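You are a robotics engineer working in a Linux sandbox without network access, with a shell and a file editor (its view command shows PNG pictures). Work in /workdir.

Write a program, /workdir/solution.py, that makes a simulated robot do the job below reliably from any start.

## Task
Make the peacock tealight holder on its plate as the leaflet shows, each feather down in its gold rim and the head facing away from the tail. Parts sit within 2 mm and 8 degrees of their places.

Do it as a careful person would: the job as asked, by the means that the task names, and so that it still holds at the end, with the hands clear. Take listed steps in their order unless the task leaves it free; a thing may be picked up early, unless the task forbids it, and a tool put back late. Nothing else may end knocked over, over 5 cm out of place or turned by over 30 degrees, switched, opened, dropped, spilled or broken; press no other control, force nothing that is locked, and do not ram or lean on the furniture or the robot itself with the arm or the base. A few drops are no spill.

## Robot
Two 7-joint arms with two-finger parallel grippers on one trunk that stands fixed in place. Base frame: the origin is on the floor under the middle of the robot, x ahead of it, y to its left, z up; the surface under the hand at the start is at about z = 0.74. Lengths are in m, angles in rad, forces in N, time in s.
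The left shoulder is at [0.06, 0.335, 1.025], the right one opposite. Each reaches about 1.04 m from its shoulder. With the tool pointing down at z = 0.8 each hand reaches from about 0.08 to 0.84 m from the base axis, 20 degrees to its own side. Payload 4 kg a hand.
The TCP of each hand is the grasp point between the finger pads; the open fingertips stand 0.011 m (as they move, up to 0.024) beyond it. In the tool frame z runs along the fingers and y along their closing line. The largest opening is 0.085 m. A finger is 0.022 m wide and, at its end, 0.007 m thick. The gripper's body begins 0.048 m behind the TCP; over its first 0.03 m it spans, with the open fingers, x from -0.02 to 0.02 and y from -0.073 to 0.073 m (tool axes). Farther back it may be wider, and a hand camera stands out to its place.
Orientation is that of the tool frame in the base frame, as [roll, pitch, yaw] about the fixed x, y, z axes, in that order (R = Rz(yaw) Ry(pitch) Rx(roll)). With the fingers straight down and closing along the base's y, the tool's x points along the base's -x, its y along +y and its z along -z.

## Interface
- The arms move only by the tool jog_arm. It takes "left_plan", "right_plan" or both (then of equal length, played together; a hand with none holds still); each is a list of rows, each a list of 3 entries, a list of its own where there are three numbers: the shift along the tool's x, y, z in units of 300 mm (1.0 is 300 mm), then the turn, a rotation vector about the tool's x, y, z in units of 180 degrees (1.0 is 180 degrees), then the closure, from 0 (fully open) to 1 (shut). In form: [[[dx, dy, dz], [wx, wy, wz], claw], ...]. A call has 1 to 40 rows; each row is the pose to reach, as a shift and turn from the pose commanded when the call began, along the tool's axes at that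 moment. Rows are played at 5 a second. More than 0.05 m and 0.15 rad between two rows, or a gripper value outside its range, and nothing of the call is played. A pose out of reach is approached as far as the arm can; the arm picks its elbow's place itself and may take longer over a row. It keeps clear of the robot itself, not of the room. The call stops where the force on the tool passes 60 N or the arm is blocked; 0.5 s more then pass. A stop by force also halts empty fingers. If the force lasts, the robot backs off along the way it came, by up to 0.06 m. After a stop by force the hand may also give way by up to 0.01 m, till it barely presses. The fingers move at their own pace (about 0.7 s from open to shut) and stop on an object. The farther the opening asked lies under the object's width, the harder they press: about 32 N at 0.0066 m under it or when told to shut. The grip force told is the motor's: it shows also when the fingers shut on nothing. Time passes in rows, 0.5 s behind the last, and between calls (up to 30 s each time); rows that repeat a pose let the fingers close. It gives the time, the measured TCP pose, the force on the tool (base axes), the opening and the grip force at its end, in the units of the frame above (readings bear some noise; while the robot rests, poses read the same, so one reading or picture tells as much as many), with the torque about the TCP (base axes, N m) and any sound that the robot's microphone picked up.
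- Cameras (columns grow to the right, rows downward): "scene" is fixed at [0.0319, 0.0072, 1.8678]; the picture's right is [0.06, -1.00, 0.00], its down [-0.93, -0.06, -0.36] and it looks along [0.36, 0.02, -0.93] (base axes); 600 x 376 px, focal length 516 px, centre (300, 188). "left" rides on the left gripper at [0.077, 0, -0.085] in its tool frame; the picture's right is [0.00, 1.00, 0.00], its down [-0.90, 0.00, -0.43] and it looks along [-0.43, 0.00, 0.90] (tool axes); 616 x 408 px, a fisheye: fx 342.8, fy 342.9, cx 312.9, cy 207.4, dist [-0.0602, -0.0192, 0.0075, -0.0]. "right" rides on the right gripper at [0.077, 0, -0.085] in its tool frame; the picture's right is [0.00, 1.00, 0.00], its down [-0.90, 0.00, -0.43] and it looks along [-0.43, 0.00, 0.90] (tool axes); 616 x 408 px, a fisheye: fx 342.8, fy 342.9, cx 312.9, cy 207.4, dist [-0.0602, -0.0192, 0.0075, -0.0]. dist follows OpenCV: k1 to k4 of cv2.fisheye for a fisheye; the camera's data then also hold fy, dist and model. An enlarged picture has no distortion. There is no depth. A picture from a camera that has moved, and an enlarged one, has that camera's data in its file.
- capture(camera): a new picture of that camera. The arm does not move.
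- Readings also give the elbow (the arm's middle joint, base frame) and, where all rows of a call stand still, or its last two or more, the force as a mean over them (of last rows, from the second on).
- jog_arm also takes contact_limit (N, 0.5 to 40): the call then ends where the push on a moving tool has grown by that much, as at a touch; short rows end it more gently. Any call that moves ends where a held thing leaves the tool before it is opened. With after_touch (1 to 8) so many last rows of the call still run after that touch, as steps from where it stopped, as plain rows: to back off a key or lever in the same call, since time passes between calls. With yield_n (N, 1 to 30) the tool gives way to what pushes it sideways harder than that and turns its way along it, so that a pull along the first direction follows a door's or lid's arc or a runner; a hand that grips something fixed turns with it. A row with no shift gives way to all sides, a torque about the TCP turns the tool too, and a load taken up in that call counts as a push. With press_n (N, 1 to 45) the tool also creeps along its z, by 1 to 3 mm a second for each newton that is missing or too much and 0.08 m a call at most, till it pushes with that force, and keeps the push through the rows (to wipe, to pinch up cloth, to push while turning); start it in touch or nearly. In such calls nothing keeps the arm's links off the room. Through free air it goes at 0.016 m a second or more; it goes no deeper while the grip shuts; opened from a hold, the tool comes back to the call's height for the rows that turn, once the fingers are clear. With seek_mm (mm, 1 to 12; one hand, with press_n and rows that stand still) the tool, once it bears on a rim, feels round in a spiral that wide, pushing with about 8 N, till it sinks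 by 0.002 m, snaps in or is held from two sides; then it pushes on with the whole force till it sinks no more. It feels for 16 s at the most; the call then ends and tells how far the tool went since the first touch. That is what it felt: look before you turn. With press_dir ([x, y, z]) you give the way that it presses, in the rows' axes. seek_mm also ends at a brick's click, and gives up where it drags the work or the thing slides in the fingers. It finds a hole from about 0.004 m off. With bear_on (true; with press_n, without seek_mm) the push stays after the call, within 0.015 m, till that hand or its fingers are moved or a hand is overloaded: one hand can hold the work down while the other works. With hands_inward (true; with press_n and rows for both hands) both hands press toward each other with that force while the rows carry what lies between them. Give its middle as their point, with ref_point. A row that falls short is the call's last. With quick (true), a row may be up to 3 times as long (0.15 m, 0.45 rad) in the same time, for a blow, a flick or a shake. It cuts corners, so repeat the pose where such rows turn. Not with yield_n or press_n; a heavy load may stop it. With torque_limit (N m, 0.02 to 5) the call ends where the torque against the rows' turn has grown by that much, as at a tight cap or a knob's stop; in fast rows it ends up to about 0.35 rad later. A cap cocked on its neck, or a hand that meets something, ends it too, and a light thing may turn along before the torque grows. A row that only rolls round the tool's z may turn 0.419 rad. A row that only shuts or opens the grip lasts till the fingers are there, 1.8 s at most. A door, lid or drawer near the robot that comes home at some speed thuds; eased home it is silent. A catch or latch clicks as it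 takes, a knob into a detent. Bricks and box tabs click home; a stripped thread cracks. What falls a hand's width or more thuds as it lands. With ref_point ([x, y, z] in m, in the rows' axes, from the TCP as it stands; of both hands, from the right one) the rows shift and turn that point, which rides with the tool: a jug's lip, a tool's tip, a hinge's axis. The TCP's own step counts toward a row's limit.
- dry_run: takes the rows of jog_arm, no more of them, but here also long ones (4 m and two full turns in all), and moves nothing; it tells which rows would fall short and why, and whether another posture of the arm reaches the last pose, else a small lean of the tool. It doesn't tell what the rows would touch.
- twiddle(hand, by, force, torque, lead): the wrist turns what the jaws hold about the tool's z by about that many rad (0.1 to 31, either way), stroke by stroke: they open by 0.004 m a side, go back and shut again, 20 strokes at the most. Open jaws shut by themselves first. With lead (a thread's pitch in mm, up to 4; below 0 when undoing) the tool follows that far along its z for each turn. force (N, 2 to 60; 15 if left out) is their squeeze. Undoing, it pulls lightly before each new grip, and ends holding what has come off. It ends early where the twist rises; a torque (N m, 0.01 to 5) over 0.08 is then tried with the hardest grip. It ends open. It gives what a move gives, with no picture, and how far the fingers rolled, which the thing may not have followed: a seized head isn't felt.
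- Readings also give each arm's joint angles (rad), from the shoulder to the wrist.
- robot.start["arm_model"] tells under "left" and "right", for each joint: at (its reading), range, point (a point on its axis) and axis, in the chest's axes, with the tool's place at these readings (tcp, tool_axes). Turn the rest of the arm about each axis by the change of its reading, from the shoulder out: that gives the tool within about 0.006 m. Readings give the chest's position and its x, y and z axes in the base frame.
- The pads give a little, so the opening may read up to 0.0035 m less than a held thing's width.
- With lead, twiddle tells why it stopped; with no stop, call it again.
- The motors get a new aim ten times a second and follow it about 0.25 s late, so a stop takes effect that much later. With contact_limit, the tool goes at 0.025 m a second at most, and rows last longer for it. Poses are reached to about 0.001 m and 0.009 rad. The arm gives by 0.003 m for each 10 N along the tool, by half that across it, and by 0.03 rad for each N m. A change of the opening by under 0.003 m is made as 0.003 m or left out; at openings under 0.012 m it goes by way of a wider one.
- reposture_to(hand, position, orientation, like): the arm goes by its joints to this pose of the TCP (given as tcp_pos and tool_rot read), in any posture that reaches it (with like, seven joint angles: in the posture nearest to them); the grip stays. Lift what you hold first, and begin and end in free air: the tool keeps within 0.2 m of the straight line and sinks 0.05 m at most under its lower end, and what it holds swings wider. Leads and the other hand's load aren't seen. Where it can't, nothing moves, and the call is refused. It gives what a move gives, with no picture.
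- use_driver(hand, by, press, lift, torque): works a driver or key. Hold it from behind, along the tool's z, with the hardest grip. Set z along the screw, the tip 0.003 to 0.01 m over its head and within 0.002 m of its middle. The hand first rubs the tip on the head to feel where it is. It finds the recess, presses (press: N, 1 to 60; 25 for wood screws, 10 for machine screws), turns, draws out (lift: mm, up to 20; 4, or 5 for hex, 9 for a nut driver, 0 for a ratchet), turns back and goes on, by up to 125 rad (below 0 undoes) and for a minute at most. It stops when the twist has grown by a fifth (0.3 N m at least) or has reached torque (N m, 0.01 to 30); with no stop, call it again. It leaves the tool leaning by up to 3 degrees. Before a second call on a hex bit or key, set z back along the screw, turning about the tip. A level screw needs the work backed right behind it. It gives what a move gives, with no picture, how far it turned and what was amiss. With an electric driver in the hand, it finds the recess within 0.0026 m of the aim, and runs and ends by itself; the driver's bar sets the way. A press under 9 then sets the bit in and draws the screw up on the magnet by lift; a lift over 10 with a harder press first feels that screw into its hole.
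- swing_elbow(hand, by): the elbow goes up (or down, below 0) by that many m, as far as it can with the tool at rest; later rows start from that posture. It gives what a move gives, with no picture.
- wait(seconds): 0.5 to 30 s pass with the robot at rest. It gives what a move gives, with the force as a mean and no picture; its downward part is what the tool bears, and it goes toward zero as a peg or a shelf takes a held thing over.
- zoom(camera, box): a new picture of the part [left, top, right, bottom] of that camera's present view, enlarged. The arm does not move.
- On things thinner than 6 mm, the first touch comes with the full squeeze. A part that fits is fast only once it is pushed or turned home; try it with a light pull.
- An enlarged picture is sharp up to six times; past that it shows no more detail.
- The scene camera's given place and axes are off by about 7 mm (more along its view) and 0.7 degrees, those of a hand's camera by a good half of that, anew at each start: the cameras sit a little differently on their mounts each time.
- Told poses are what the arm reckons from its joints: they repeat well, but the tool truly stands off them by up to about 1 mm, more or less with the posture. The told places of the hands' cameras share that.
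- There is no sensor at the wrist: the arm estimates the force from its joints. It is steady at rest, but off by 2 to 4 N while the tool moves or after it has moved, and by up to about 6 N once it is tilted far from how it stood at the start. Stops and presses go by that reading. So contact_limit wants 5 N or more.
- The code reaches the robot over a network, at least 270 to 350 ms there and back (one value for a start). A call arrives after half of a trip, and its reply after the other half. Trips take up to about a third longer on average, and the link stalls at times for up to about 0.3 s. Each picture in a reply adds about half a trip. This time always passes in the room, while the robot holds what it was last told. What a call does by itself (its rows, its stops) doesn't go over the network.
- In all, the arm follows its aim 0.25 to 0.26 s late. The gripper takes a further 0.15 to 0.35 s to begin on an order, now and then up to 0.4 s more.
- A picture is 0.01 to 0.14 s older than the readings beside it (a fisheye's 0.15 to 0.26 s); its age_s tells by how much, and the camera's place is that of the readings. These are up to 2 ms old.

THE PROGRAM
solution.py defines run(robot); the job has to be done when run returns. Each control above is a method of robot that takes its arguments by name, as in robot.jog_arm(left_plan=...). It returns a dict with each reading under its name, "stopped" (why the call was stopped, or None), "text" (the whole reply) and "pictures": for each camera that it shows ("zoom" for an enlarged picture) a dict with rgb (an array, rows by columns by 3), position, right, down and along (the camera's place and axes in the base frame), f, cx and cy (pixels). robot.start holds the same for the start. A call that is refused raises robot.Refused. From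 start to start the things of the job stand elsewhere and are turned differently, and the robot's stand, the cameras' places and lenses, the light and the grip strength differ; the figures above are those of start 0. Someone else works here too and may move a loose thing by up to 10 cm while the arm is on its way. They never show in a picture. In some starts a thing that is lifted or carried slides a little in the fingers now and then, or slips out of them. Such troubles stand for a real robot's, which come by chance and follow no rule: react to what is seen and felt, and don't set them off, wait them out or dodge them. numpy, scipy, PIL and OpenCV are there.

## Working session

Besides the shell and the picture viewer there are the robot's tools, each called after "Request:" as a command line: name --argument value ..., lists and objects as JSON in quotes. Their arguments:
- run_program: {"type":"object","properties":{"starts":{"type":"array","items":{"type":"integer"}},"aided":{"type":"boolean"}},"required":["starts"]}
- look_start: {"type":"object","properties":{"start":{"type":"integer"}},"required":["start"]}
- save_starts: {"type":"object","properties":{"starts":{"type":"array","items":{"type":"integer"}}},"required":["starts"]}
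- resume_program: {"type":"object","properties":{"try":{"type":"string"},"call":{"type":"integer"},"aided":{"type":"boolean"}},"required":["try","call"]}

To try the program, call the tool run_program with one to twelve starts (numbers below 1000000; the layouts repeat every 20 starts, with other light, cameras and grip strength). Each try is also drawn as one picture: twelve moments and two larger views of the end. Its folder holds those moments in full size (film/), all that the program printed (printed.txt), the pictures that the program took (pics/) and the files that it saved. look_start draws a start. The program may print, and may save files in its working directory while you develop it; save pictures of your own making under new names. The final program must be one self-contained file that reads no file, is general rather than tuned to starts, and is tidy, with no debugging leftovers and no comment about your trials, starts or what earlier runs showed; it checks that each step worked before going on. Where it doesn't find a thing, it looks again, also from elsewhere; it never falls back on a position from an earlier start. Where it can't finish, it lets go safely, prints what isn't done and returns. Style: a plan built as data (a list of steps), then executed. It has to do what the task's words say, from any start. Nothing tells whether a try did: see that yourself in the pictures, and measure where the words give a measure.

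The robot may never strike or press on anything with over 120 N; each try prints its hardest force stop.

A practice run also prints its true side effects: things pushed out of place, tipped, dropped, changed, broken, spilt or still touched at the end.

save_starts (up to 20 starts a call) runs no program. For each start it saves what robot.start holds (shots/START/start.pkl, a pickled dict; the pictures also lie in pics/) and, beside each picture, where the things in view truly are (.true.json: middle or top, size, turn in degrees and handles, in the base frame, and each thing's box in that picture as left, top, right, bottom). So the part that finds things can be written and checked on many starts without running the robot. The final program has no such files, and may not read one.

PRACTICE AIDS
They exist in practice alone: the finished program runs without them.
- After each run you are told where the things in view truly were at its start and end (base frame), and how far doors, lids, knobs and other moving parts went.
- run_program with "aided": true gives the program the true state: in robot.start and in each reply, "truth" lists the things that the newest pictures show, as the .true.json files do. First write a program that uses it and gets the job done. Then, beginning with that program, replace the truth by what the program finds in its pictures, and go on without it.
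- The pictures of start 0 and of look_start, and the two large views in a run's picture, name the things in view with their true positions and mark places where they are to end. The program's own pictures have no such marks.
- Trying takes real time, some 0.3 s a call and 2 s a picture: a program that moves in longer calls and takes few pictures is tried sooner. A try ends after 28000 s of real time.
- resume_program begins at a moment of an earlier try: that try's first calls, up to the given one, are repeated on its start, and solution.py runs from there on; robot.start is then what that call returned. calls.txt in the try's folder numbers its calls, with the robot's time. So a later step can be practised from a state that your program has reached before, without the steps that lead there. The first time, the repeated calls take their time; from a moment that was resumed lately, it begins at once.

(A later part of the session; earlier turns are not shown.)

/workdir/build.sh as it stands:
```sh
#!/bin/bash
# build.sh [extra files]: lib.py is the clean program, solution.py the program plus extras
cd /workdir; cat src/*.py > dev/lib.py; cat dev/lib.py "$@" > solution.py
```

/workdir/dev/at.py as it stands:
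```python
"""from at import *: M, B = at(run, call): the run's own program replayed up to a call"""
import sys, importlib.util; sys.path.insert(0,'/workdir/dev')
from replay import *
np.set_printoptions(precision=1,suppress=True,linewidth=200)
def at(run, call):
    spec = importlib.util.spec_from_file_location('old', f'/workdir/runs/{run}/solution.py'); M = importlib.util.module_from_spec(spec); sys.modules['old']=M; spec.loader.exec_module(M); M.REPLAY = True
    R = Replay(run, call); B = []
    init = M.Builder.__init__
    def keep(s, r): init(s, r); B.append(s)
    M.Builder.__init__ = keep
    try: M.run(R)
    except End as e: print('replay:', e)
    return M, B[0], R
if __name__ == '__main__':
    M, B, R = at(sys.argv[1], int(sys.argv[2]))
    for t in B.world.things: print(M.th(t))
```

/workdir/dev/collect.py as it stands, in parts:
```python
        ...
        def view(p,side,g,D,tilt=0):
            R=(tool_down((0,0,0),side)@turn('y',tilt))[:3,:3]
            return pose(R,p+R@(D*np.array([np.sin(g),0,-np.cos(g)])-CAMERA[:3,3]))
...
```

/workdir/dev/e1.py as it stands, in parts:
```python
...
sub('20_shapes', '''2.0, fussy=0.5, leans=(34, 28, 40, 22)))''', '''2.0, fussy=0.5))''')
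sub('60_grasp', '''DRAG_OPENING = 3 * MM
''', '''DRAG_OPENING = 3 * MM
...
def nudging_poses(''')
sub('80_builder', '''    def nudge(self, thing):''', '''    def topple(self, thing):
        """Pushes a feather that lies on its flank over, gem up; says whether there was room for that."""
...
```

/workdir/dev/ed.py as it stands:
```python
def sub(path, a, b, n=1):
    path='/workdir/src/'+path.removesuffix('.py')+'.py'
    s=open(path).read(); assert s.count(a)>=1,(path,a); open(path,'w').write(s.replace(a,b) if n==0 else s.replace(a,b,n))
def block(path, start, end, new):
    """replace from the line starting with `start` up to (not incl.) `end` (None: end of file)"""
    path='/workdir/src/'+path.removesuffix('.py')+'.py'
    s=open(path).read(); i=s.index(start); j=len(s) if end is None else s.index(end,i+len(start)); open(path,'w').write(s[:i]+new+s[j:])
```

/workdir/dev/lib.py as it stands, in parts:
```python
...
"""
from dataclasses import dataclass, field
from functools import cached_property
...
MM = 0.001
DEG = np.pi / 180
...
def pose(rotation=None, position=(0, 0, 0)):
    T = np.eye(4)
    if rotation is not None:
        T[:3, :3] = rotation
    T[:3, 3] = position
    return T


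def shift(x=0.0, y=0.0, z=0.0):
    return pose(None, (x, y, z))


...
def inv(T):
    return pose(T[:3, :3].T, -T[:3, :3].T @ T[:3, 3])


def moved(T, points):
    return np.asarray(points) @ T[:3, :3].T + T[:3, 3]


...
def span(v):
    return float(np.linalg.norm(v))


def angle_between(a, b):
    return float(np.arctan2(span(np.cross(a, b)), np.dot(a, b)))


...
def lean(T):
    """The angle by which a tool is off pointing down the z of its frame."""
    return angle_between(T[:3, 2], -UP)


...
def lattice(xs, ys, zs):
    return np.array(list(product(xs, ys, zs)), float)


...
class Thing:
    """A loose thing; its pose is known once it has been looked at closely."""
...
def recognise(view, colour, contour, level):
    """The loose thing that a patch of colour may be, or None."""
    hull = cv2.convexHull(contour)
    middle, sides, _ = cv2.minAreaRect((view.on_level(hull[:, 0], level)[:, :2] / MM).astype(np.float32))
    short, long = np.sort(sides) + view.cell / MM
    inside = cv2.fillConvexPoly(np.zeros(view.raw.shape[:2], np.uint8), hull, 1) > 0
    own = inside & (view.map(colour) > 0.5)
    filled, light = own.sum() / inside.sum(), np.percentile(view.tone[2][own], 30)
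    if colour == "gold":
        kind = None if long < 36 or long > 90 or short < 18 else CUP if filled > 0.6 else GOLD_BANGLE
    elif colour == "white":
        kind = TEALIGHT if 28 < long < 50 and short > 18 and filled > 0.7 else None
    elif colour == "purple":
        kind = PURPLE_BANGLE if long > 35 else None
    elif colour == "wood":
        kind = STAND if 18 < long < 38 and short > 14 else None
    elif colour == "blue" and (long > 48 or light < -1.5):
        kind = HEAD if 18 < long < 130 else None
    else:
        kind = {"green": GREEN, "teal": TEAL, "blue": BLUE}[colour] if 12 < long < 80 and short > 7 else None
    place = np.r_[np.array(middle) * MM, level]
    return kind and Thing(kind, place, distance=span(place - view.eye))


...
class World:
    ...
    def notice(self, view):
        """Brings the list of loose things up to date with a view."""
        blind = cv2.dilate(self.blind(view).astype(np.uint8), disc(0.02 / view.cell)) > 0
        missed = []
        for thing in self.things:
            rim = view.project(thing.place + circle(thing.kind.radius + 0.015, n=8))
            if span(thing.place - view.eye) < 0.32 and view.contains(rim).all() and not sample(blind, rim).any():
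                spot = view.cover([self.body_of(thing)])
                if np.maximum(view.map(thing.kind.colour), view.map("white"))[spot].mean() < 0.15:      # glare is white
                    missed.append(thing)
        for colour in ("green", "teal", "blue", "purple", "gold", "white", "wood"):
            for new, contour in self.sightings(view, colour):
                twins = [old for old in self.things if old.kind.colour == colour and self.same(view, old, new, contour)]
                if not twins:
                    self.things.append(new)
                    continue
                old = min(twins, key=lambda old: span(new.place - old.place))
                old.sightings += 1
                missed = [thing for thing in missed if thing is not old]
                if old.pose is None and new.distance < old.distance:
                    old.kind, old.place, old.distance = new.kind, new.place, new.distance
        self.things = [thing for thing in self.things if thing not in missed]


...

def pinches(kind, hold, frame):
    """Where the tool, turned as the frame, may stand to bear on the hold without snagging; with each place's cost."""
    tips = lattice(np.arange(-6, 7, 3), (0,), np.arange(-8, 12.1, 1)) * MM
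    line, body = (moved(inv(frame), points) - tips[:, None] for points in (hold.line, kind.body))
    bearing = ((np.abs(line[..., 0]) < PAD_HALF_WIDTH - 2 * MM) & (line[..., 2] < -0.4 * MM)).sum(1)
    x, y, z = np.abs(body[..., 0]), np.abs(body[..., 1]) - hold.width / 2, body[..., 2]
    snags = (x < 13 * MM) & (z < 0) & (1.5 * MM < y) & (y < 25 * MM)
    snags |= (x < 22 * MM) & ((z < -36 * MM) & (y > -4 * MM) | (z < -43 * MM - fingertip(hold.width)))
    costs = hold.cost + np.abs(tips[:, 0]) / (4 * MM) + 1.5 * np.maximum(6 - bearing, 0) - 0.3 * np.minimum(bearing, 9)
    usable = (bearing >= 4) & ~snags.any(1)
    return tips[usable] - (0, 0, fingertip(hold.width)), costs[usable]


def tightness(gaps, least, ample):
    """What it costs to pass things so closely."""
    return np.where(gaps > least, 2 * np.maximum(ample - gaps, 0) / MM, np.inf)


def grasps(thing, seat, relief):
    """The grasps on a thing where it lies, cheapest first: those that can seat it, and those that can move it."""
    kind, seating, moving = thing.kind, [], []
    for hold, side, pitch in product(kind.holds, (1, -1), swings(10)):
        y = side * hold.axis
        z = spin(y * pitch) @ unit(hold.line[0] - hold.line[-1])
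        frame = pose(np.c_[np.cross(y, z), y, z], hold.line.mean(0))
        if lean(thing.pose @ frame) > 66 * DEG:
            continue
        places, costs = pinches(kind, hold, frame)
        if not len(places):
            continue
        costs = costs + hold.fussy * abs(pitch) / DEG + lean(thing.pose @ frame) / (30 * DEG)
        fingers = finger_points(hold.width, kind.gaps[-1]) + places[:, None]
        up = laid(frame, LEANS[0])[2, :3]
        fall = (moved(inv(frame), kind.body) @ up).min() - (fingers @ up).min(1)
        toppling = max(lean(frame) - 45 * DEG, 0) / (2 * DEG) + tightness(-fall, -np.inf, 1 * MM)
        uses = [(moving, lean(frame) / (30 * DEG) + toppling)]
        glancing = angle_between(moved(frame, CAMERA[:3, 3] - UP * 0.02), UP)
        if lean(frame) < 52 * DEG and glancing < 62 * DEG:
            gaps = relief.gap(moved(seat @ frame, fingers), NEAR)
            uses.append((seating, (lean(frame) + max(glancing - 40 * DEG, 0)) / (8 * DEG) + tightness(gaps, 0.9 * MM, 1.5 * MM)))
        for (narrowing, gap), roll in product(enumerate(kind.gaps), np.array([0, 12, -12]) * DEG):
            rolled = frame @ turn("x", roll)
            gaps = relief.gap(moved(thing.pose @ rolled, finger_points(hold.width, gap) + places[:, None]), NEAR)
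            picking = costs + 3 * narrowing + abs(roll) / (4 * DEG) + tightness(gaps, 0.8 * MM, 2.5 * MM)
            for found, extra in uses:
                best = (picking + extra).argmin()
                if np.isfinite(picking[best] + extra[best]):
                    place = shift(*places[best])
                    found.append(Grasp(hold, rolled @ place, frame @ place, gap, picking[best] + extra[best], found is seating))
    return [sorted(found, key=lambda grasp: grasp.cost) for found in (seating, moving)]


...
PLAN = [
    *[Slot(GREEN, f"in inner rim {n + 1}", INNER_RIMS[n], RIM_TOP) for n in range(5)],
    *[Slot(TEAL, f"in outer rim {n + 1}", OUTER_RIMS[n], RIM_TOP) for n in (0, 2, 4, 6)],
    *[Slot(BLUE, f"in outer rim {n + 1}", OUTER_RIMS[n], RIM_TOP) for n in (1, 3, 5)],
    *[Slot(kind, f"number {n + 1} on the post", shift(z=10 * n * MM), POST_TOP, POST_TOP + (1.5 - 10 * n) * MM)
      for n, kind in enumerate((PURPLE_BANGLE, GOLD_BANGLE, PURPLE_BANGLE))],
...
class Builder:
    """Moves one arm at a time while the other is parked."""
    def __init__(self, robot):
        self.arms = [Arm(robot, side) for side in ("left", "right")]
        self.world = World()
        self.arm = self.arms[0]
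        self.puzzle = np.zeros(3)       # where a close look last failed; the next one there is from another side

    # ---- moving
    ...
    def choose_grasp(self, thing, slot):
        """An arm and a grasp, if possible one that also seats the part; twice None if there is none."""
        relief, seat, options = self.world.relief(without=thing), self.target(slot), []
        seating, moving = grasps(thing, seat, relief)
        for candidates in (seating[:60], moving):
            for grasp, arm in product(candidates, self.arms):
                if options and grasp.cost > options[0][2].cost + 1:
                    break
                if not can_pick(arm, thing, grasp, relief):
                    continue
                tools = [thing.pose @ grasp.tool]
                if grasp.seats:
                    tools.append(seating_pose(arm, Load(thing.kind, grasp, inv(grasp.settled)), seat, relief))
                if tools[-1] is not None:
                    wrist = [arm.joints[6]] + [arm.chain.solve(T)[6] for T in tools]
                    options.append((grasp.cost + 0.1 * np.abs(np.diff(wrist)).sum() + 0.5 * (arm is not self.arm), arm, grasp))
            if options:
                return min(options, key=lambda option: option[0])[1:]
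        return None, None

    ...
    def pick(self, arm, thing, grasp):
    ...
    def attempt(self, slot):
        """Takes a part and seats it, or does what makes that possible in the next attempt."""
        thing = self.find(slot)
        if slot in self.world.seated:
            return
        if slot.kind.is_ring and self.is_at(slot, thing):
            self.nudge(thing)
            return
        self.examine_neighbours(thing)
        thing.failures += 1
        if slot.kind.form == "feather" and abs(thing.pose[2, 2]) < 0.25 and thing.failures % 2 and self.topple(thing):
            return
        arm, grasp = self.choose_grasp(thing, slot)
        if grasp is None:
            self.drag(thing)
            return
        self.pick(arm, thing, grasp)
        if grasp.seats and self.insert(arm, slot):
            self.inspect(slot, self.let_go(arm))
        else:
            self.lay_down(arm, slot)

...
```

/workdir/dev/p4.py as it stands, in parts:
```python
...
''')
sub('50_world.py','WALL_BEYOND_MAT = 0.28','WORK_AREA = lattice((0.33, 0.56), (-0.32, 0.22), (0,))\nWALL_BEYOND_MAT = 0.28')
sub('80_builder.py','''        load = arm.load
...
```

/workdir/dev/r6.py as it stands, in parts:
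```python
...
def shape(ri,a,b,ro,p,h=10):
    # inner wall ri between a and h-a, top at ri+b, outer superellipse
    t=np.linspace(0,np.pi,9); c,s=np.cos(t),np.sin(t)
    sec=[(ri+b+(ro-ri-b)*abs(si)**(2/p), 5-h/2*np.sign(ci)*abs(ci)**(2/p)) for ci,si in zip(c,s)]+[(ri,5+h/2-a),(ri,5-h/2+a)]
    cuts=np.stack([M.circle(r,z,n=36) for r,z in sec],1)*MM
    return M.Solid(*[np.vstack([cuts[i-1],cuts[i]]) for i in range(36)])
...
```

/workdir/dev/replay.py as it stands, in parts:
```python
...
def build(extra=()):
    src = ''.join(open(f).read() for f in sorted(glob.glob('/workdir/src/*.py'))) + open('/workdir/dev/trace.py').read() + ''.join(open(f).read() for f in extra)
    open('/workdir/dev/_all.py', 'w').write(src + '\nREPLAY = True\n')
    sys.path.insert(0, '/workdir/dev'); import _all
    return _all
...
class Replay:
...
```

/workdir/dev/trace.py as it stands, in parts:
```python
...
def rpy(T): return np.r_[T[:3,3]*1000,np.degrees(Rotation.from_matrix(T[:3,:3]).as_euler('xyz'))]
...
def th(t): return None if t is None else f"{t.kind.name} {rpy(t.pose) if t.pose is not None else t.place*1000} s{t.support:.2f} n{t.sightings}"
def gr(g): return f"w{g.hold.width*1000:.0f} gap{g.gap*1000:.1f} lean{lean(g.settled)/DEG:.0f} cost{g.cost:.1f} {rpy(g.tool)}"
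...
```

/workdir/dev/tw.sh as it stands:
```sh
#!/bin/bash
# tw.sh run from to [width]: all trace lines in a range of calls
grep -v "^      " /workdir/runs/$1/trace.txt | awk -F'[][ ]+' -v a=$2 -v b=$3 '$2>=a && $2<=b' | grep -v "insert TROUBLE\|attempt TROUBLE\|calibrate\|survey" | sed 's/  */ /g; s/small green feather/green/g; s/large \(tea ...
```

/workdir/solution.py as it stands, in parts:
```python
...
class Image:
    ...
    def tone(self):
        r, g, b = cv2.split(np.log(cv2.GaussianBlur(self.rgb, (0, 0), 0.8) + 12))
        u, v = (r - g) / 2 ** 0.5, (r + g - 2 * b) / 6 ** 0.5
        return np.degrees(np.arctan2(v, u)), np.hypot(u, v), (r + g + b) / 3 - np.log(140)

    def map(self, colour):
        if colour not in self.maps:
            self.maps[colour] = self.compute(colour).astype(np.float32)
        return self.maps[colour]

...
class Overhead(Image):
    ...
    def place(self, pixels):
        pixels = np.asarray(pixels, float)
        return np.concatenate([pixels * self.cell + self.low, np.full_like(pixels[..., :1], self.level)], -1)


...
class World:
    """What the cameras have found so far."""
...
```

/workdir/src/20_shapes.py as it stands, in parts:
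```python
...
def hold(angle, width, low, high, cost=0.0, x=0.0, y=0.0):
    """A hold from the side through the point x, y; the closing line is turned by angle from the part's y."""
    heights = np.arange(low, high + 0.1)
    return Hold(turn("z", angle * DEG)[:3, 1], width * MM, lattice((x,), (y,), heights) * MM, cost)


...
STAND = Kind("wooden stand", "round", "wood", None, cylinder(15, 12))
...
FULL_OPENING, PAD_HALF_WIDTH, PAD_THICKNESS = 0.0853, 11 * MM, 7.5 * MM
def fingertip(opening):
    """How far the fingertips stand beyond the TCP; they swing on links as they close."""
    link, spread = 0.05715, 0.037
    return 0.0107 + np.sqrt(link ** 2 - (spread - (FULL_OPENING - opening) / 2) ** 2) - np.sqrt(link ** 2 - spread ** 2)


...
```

View /workdir/pics/m.png

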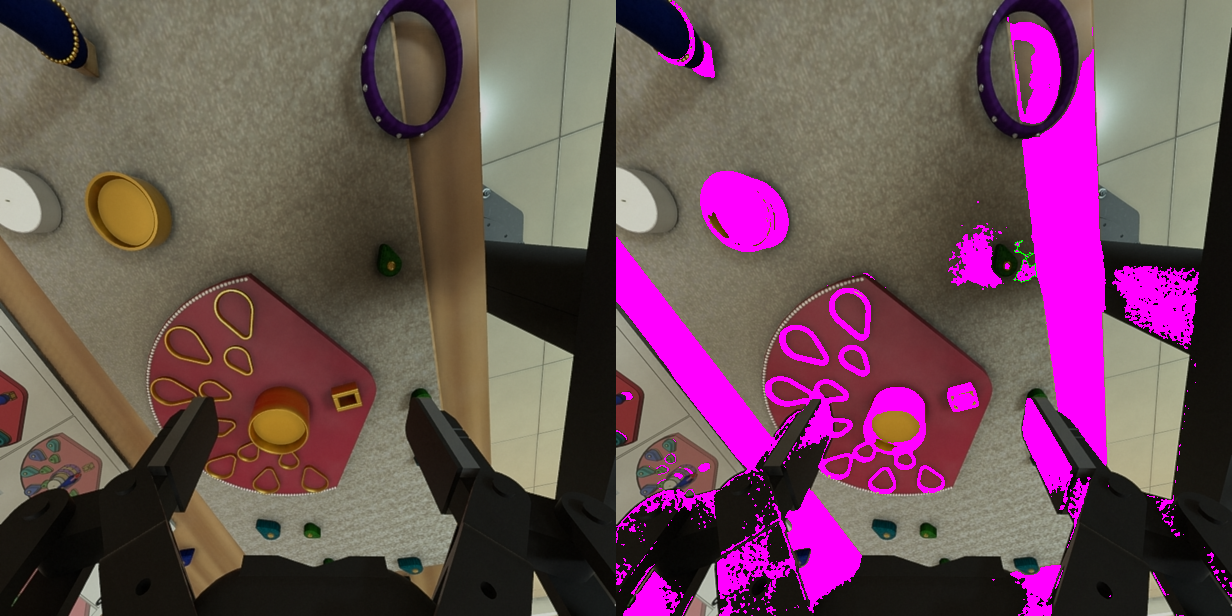

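```bash
cd /workdir/dev; cat > q3.py <<'EOF'
from at import *
import importlib.util
run=sys.argv[1]
spec = importlib.util.spec_from_file_location('old', f'/workdir/runs/{run}/solution.py'); M = importlib.util.module_from_spec(spec); sys.modules['old']=M; spec.loader.exec_module(M); M.REPLAY = True
R=Replay(run,int(sys.argv[2])); ims=[]
f=M.World.sightings
def g(w,view,colour,but=None):
    r=f(w,view,colour,but)
    if colour=='wood':
        for t,c in r:
            hull=cv2.convexHull(c); inside=cv2.fillConvexPoly(np.zeros(view.raw.shape[:2],np.uint8),hull,1)>0
            own=inside&(view.map('wood')>0.5)
            print(run,R.i,t.place[:2]*1000,'d%.2f filled %.2f chroma %.2f light %.2f'%(t.distance,own.sum()/inside.sum(),np.median(view.tone[1][own]),np.median(view.tone[2][own])))
    return r
M.World.sightings=g
try: M.run(R)
except End: pass
EOF
(for r in 026_start5 026_start9 026_start11; do python q3.py $r 400; done > /tmp/a.txt &) ; for r in 026_start16 026_start2 026_start3; do python q3.py $r 400; done > /tmp/b.txt; sleep 20; cat /tmp/a.txt /tmp/b.txt | grep filled; ./tw.sh 026_start9 654 830 200 | head -70
```

```text
026_start5 21 [ 592.9 -405. ] d0.64 filled 0.95 chroma 0.28 light -0.50
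026_start5 21 [ 591.9 -403.2] d0.72 filled 0.96 chroma 0.26 light -0.49
026_start5 21 [ 517.7 -387.5] d0.68 filled 0.59 chroma 0.19 light -0.78
026_start5 21 [ 596.  -405.9] d0.56 filled 0.98 chroma 0.20 light -0.32
026_start5 21 [ 599.6 -405.4] d0.45 filled 0.88 chroma 0.16 light -0.19
026_start5 21 [ 597.8 -402.4] d0.50 filled 0.93 chroma 0.21 light -0.27
026_start5 44 [ 596.2 -409.6] d0.26 filled 0.85 chroma 0.19 light -0.11
026_start5 74 [ 359.8 -220.7] d0.21 filled 0.44 chroma 0.14 light -0.91
026_start9 20 [ 551.2 -265.6] d0.54 filled 0.96 chroma 0.24 light -0.37
026_start9 20 [ 542.7 -303.1] d0.56 filled 0.87 chroma 0.25 light -1.02
026_start9 20 [ 312.9 -294.6] d0.56 filled 0.50 chroma 0.44 light -1.09
026_start9 20 [ 555.1 -265.9] d0.62 filled 0.99 chroma 0.26 light -0.44
026_start9 20 [ 532.1 -306.5] d0.54 filled 0.83 chroma 0.21 light -1.03
026_start9 20 [ 542.7 -264.1] d0.46 filled 0.89 chroma 0.18 light -0.31
026_start9 20 [ 542.8 -259.6] d0.44 filled 0.92 chroma 0.18 light -0.21
026_start9 20 [ 538.2 -260.5] d0.53 filled 0.97 chroma 0.21 light -0.24
026_start9 20 [ 529.7 -297.8] d0.53 filled 0.88 chroma 0.23 light -1.04
026_start9 42 [ 544.8 -303.5] d0.23 filled 0.30 chroma 0.26 light -0.75
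026_start9 42 [ 546.  -259.7] d0.24 filled 0.84 chroma 0.18 light -0.07
026_start9 226 [ 543.4 -260.7] d0.28 filled 0.95 chroma 0.29 light -0.55
026_start9 226 [ 530.1 -296.8] d0.29 filled 0.86 chroma 0.30 light -1.02
026_start11 20 [ 542.4 -363. ] d0.60 filled 0.94 chroma 0.27 light -0.43
026_start11 20 [ 546.5 -364. ] d0.68 filled 0.96 chroma 0.26 light -0.61
026_start11 20 [ 543.3 -363. ] d0.53 filled 0.96 chroma 0.18 light -0.24
026_start11 20 [ 545.4 -361.6] d0.44 filled 0.54 chroma 0.15 light -0.22
026_start11 20 [ 543.8 -358.7] d0.46 filled 0.93 chroma 0.19 light -0.28
026_start11 42 [ 546.5 -360.3] d0.24 filled 0.81 chroma 0.18 light -0.02
026_start16 21 [ 645.1 -461. ] d0.70 filled 0.96 chroma 0.29 light -0.61
026_start16 21 [ 637.3 -461.4] d0.59 filled 0.99 chroma 0.23 light -0.46
026_start16 21 [ 642.6 -460.9] d0.46 filled 0.96 chroma 0.19 light -0.20
026_start16 21 [ 640.7 -458.6] d0.54 filled 0.97 chroma 0.25 light -0.45
026_start16 21 [ 589.1 -468.3] d0.53 filled 0.81 chroma 0.20 light -0.92
026_start16 44 [ 591.6 -472.7] d0.23 filled 0.27 chroma 0.22 light -0.64
026_start16 44 [ 644.  -459.8] d0.24 filled 0.86 chroma 0.21 light -0.15
026_start16 315 [ 642.3 -459.2] d0.35 filled 0.97 chroma 0.28 light -0.63
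026_start2 20 [ 592.1 -315.8] d0.58 filled 0.95 chroma 0.26 light -0.40
026_start2 20 [ 593.4 -313.3] d0.67 filled 0.95 chroma 0.25 light -0.43
026_start2 20 [ 591.8 -313.4] d0.57 filled 0.99 chroma 0.19 light -0.34
026_start2 20 [ 596.  -312.6] d0.46 filled 0.94 chroma 0.17 light -0.19
026_start2 20 [ 596.6 -308.9] d0.46 filled 0.92 chroma 0.18 light -0.19
026_start2 20 [ 592.3 -308.5] d0.57 filled 0.95 chroma 0.21 light -0.40
026_start2 43 [ 595.5 -310.5] d0.26 filled 0.89 chroma 0.23 light -0.25
026_start3 20 [ 595.  -359.6] d0.61 filled 0.95 chroma 0.26 light -0.38
026_start3 20 [ 592.1 -360.2] d0.70 filled 0.97 chroma 0.25 light -0.52
026_start3 20 [ 596.7 -360.5] d0.57 filled 1.00 chroma 0.21 light -0.24
026_start3 20 [ 597.3 -361.1] d0.45 filled 0.83 chroma 0.16 light -0.22
026_start3 20 [ 596.7 -357.6] d0.48 filled 0.91 chroma 0.20 light -0.26
026_start3 75 [ 595.4 -357.2] d0.26 filled 0.94 chroma 0.24 light -0.48
[ 654 1274] ex right tealight [ 617.8 -225.9 740.6 -0. 0. 15.3] s0.78 n1 mid [ 617.8 -225.9 748.1] TRUE tealight [ 617. -227. 748.] yaw117 tilt0 
[ 654 1274] choose_grasp right w38 gap3.5 lean0 cost1.2 [ 0. -4.9 31.2 -168. 0. 0. ] tool [ 619.1 -230.6 771.8 -168. 0. 15.3] 
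[ 663 1290] ml s0.25 d[ 0. -0.7] yaw-0.0 mid [-1.2 -0.7 28.2] TRUE tealight [-0.8 -3.4 28.3] yaw104 tilt4 
[ 664 1292] STOPPED jog_arm stopped in row 3 (right hand): the held thing left the tool; the commanded pose is now the measured one
[ 665 1294] pick TROUBLE the tealight slipped out of the fingers
[ 673 1303] ex right tealight [ 617.3 -220.8 740.6 0. 0. 5. ] s0.80 n1 mid [ 617.3 -220.8 747.8] TRUE tealight [ 617. -222. 748.] yaw114 tilt0 
[ 673 1303] choose_grasp right w38 gap3.5 lean0 cost1.2 [ 2.5 -4.3 31.2 168. 0. -150. ] tool [ 620.2 -224.8 771.8 168. -0. -145. ] 
[ 682 1326] ml s0.30 d[-1.7 0.2] yaw0.0 mid [-0.7 0.2 27.3] TRUE tealight [ 1. 3.5 27.7] yaw257 tilt4 
[ 683 1328] pick TROUBLE the tealight slipped out of the fingers
[ 691 1342] ex right tealight [ 614.8 -217.2 740.6 0. 0. 12.2] s0.83 n1 mid [ 614.8 -217.2 748. ] TRUE tealight [ 614. -218. 748.] yaw118 tilt0 
[ 691 1342] choose_grasp right w38 gap3.5 lean0 cost1.2 [ 1.3 -4.8 31.2 168. 0. -165. ] tool [ 617.1 -221.6 771.8 168. -0. -152.8] 
[ 699 1362] ml s0.29 d[-1.1 -0.1] yaw0.0 mid [-0.1 -0.1 27.2] TRUE tealight [ 0.5 2.8 27.6] yaw265 tilt4 
[ 700 1364] pick TROUBLE the tealight slipped out of the fingers
[ 707 1376] ex right tealight [ 614.7 -212.4 740.6 0. 0. 8. ] s0.85 n1 mid [ 614.7 -212.4 747.8] TRUE tealight [ 614. -213. 748.] yaw121 tilt0 
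[ 707 1376] choose_grasp right w38 gap3.5 lean0 cost2.8 [ -1.6 -5.5 31.2 168. 0. -165. ] tool [ 613.9 -218.2 771.8 168. -0. -157. ] 
[ 716 1399] pick TROUBLE the fingers did not close on the tealight
[ 723 1410] ex right None 
[ 731 1424] ex right tealight [ 614.8 -209.6 740.6 -0. 0. 8.7] s0.82 n1 mid [ 614.8 -209.6 747.7] TRUE tealight [ 614. -210. 748.] yaw123 tilt0 
[ 731 1424] choose_grasp right w38 gap3.5 lean0 cost3.6 [ -4.5 -6.3 31.2 168. 0. -165. ] tool [ 611.3 -216.5 771.8 168. -0. -156.3] 
[ 740 1446] ml s0.26 d[-0.5 -0.1] yaw0.0 mid [-5.4 -0.1 28. ] TRUE tealight [-5.8 4.6 28.7] yaw286 tilt4 
[ 741 1447] STOPPED jog_arm stopped in row 3 (right hand): the held thing left the tool; the commanded pose is now the measured one
[ 742 1449] pick TROUBLE the tealight slipped out of the fingers
[ 751 1475] ex right tealight [ 614.6 -203.2 740.6 -0. 0. 3.3] s0.95 n1 mid [ 614.6 -203.2 747.7] TRUE tealight [ 614. -204. 748.] yaw120 tilt0 
[ 751 1475] choose_grasp right w38 gap3.5 lean0 cost3.6 [ -4.5 -6.3 31.2 168. 0. -165. ] tool [ 610.5 -209.8 771.8 168. -0. -161.7] 
[ 760 1507] ml s0.42 d[-1.3 -1.1] yaw0.0 mid [-7.7 -1.1 23.7] TRUE tealight [-5.8 -1.2 24.1] yaw287 tilt1 
[ 761 1509] STOPPED jog_arm stopped in row 1 (right hand): the held thing left the tool; the commanded pose is now the measured one
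[ 762 1510] pick TROUBLE the tealight slipped out of the fingers
[ 770 1526] ex right tealight [ 614.7 -200.7 740.6 0. 0. 2.2] s0.87 n1 mid [ 614.7 -200.7 747.4] TRUE tealight [ 614. -202. 748.] yaw112 tilt0 
[ 770 1526] choose_grasp right w38 gap3.5 lean0 cost3.6 [ -4.5 -6.3 31.2 168. 0. -165. ] tool [ 610.4 -207.2 771.8 168. -0. -162.8] 
[ 779 1547] ml s0.25 d[ 0.1 -0.1] yaw0.0 mid [-4.3 -0.1 28.5] TRUE tealight [-4.9 3.9 27.5] yaw272 tilt6 
[ 780 1549] STOPPED jog_arm stopped in row 3 (right hand): the held thing left the tool; the commanded pose is now the measured one
[ 781 1551] pick TROUBLE the tealight slipped out of the fingers
[ 789 1565] ex right tealight [ 614.8 -197.9 740.6 0. 0. 7. ] s0.91 n1 mid [ 614.8 -197.9 747.3] TRUE tealight [ 614. -199. 748.] yaw113 tilt0 
[ 789 1565] choose_grasp right w38 gap3.5 lean10 cost9.0 [ -5.7 -7.1 32.2 168. 10. -165. ] tool [ 610. -205.6 772.8 168. 10. -158. ] 
[ 798 1585] ml s0.22 d[-1.5 0.3] yaw0.0 mid [-3.6 0.3 29.6] TRUE tealight [-2.7 3.2 28.3] yaw270 tilt6 
[ 799 1588] pick TROUBLE the tealight slipped out of the fingers
[ 806 1601] ex right tealight [ 614.8 -196.6 740.6 0. 0. -7.3] s0.90 n1 mid [ 614.8 -196.6 747.4] TRUE tealight [ 614. -197. 748.] yaw113 tilt0 
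[ 806 1601] choose_grasp right w38 gap3.5 lean10 cost7.0 [ 4.6 -2.5 32.3 168. 10. -105. ] tool [ 619.1 -199.7 772.9 168. 10. -112.3] 
[ 814 1619] ml s0.41 d[-0.9 -0.6] yaw-0.0 mid [ 1.9 -0.6 24.7] TRUE tealight [ 3.7 -0.2 25. ] yaw231 tilt1 
[ 815 1622] pick opening 38.4 F 37.0 load [ -0.4 -1.4 32.6 -180. 10. -105. ] 
[ 818 1627] ml s0.41 d[-0.6 -0.1] yaw-0.0 mid [ 2.2 -0.1 24.6] TRUE tealight [ 3.3 -0.7 24.5] yaw229 tilt13 
[ 819 1629] line_up TROUBLE the tealight has moved in the fingers
[ 824 1639] lay_down tealight [ 447. -163.4 754.3 0.2 0.1 -12.6] s0.80 n2 
[ 830 1647] ex right tealight [ 448.2 -162.5 751.6 0. 0. -10.5] s0.96 n1 mid [ 448.2 -162.5 758.5] TRUE tealight [ 447. -163. 759.] yaw113 tilt0 
[ 830 1647] choose_grasp right w38 gap3.5 lean0 cost-2.1 [ 0. 0. 30.7 -180. 0. -105. ] tool [ 448.2 -162.5 782.3 180. 0. -115.5] 
```

```bash
cd /workdir/dev; cat > e2.py <<'EOF'
from ed import *
sub('50_world', 'kind = STAND if 18 < long < 38 and short > 14 else None', 'kind = STAND if 18 < long < 38 and short > 14 and filled > 0.7 and light > -0.9 else None')
sub('50_world', '''                if np.maximum(view.map(thing.kind.colour), view.map("white"))[spot].mean() < 0.15:      # glare is white
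''', '''                faint = np.maximum(view.map(thing.kind.colour), view.map("white"))[spot].mean() < 0.15      # glare is white
                if faint or thing.kind is STAND and thing.sightings < 2:
''')
block('60_grasp', 'def pinches(', 'def tightness(', '''def pinches(kind, hold, frame):
    """Where the tool, turned as the frame, may stand on the hold without snagging, and over how many mm its pads bear there."""
    tips = lattice(np.arange(-6, 7, 3), (0,), np.arange(-8, 12.1, 1)) * MM
    line, body = (moved(inv(frame), points) - tips[:, None] for points in (hold.line, kind.body))
    bearing = ((np.abs(line[..., 0]) < PAD_HALF_WIDTH - 2 * MM) & (line[..., 2] < -0.4 * MM)).sum(1)
    x, y, z = np.abs(body[..., 0]), np.abs(body[..., 1]) - hold.width / 2, body[..., 2]
    snags = (x < 13 * MM) & (z < 0) & (1.5 * MM < y) & (y < 25 * MM)
    snags |= (x < 22 * MM) & ((z < -36 * MM) & (y > -4 * MM) | (z < -43 * MM - fingertip(hold.width)))
    usable = np.isfinite(looseness(bearing)) & ~snags.any(1)
    return tips[usable] - (0, 0, fingertip(hold.width)), bearing[usable]


def looseness(bearing):
    """What it costs to have the pads bear over only so many mm."""
    return np.where(bearing >= 4, 1.5 * np.maximum(6 - bearing, 0) - 0.3 * np.minimum(bearing, 9), np.inf)


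''')
sub('60_grasp', '''        places, costs = pinches(kind, hold, frame)''', '''        places, bearing = pinches(kind, hold, frame)''')
sub('60_grasp', '''        costs = costs + hold.fussy * abs(pitch) / DEG + lean(thing.pose @ frame) / (30 * DEG)
''', '''        costs = hold.cost + hold.fussy * abs(pitch) / DEG + np.abs(places[:, 0]) / (4 * MM) + lean(thing.pose @ frame) / (30 * DEG)
''')
sub('60_grasp', '''            picking = costs + 3 * narrowing + abs(roll) / (4 * DEG) + tightness(gaps, 0.8 * MM, 2.5 * MM)
''', '''            picking = (costs + 3 * narrowing + abs(roll) / (4 * DEG) + tightness(gaps, 0.8 * MM, 2.5 * MM)
                       + looseness(bearing - abs(roll) * hold.width / 2 / MM))
''')
sub('80_builder', '''        seating, moving = grasps(thing, seat, relief)
        for candidates in (seating[:60], moving):
''', '''        seating, moving = grasps(thing, seat, relief)
        for grasp, miss in product(seating + moving, self.misses):
            tool = thing.pose @ grasp.tool
            grasp.cost += 4 * (span(tool[:3, 3] - miss[:3, 3]) < 0.03 and angle_between(tool[:3, 2], miss[:3, 2]) < 8 * DEG)
        seating, moving = (sorted(found, key=lambda grasp: grasp.cost) for found in (seating, moving))
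        for candidates in (seating[:60], moving):
''')
EOF
python e2.py; grep -n "misses" ../src/*
```

```text
../src/80_builder.py:237:        for grasp, miss in product(seating + moving, self.misses):
```

```bash
cd /workdir/dev; cat > e3.py <<'EOF'
from ed import *
sub('80_builder', '''        seating, moving = grasps(thing, seat, relief)
        for grasp, miss in product(seating + moving, self.misses):
            tool = thing.pose @ grasp.tool
            grasp.cost += 4 * (span(tool[:3, 3] - miss[:3, 3]) < 0.03 and angle_between(tool[:3, 2], miss[:3, 2]) < 8 * DEG)
        seating, moving = (sorted(found, key=lambda grasp: grasp.cost) for found in (seating, moving))
''', '''        tried = [tool[:3, 2] for tool in self.picks[slot] if span((tool[:3, 3] - thing.place)[:2]) < 0.035]
        seating, moving = grasps(thing, seat, relief, tried)
''')
sub('60_grasp', '''def grasps(thing, seat, relief):
    """The grasps on a thing where it lies, cheapest first: those that can seat it, and those that can move it."""
''', '''def grasps(thing, seat, relief, tried):
    """The grasps on a thing where it lies, cheapest first: those that can seat it, and those that can move it.

    A grasp costs more from a direction that has been tried on it more than once.
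    """
''')
sub('60_grasp', '''            picking = (costs + 3 * narrowing + abs(roll) / (4 * DEG) + tightness(gaps, 0.8 * MM, 2.5 * MM)
                       + looseness(bearing - abs(roll) * hold.width / 2 / MM))
''', '''            repeats = sum(angle_between((thing.pose @ rolled)[:3, 2], way) < 7 * DEG for way in tried)
            picking = (costs + 3 * narrowing + abs(roll) / (4 * DEG) + 3 * max(repeats - 1, 0)
                       + tightness(gaps, 0.8 * MM, 2.5 * MM) + looseness(bearing - abs(roll) * hold.width / 2 / MM))
''')
sub('80_builder', '''        self.arm = self.arms[0]
''', '''        self.arm = self.arms[0]
        self.picks = defaultdict(list)  # slot -> the tool's poses at which a part was taken for it
''')
sub('80_builder', '''        self.pick(arm, thing, grasp)
        if grasp.seats and''', '''        self.picks[slot].append(thing.pose @ grasp.tool)
        self.pick(arm, thing, grasp)
        if grasp.seats and''')
sub('00_top', 'from dataclasses', 'from collections import defaultdict\nfrom dataclasses')
EOF
python e3.py; cd ..; ./build.sh dev/trace.py; cd dev; cat > q4.py <<'EOF'
from at import *
M0,B,R=at('026_start9',654)
M=build()
t=[t for t in B.world.things if t.kind.name=='tealight' and t.place[0]>0.6][0]
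import copy
b=M.Builder(R); w=b.world
w.__dict__.update({k:v for k,v in B.world.__dict__.items() if k not in('things','seated')})
K={k.name:k for k in M.PARTS+(M.STAND,)}
w.things=[M.Thing(K[q.kind.name],q.place,q.pose) for q in B.world.things]
w.seated={s:T for s,T in zip(M.PLAN,B.world.seated.values())}
for q in w.things: print(M.th(q))
t=[t for t in w.things if t.kind.name=='tealight' and t.place[0]>0.6][0]
t.pose=M.shift(.6178,-.2259,.7406); t.place=M.moved(t.pose,t.kind.middle)
for a,o in zip(b.arms,B.arms): a.joints,a.aim,a.tcp,a.chain.wall=o.joints,o.aim,o.tcp,o.chain.wall
b.arm=b.arms[1]
print(M.rpy(w.leaflet))
for i in range(5):
    a,g=b.choose_grasp(t,M.PLAN[-2]); print(a.side,g.seats,M.gr(g)); b.picks[M.PLAN[-2]].append(t.pose@g.tool)
EOF
python q4.py
```

```text
large blue feather in outer rim 4: the large blue feather is no longer where it was
gold bangle number 2 on the post: the gold bangle has moved in the fingers
calls 654 sim 1274 cpu 85 real 85
replay: end
wooden stand [ 546.4 -259.1  758.6] s0.80 n1
wooden stand [ 544.8 -303.5  758.6] s0.80 n1
peacock head [ 538.9 -298.4  751.6   -0.    -0.   -64.1] s0.80 n1
tealight [205.8 124.1 747.6] s0.80 n1
tealight [ 617.8 -225.9  740.6   -0.     0.    15.3] s0.80 n1
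[616.   24.9 740.6   0.   -0.    0.1]
right True w38 gap2.0 lean0 cost0.9 [   0.     0.    30.7 -180.     0.  -165. ]
right True w38 gap2.0 lean0 cost0.9 [   0.     0.    30.7 -180.     0.  -165. ]
right True w38 gap3.5 lean10 cost1.8 [  -1.1   -0.3   31.9 -180.    10.  -165. ]
right True w38 gap3.5 lean10 cost1.8 [  -1.1   -0.3   31.9 -180.    10.  -165. ]
right True w38 gap3.5 lean20 cost2.9 [ -2.4  -0.6  32.3 180.  -20.   15. ]
```

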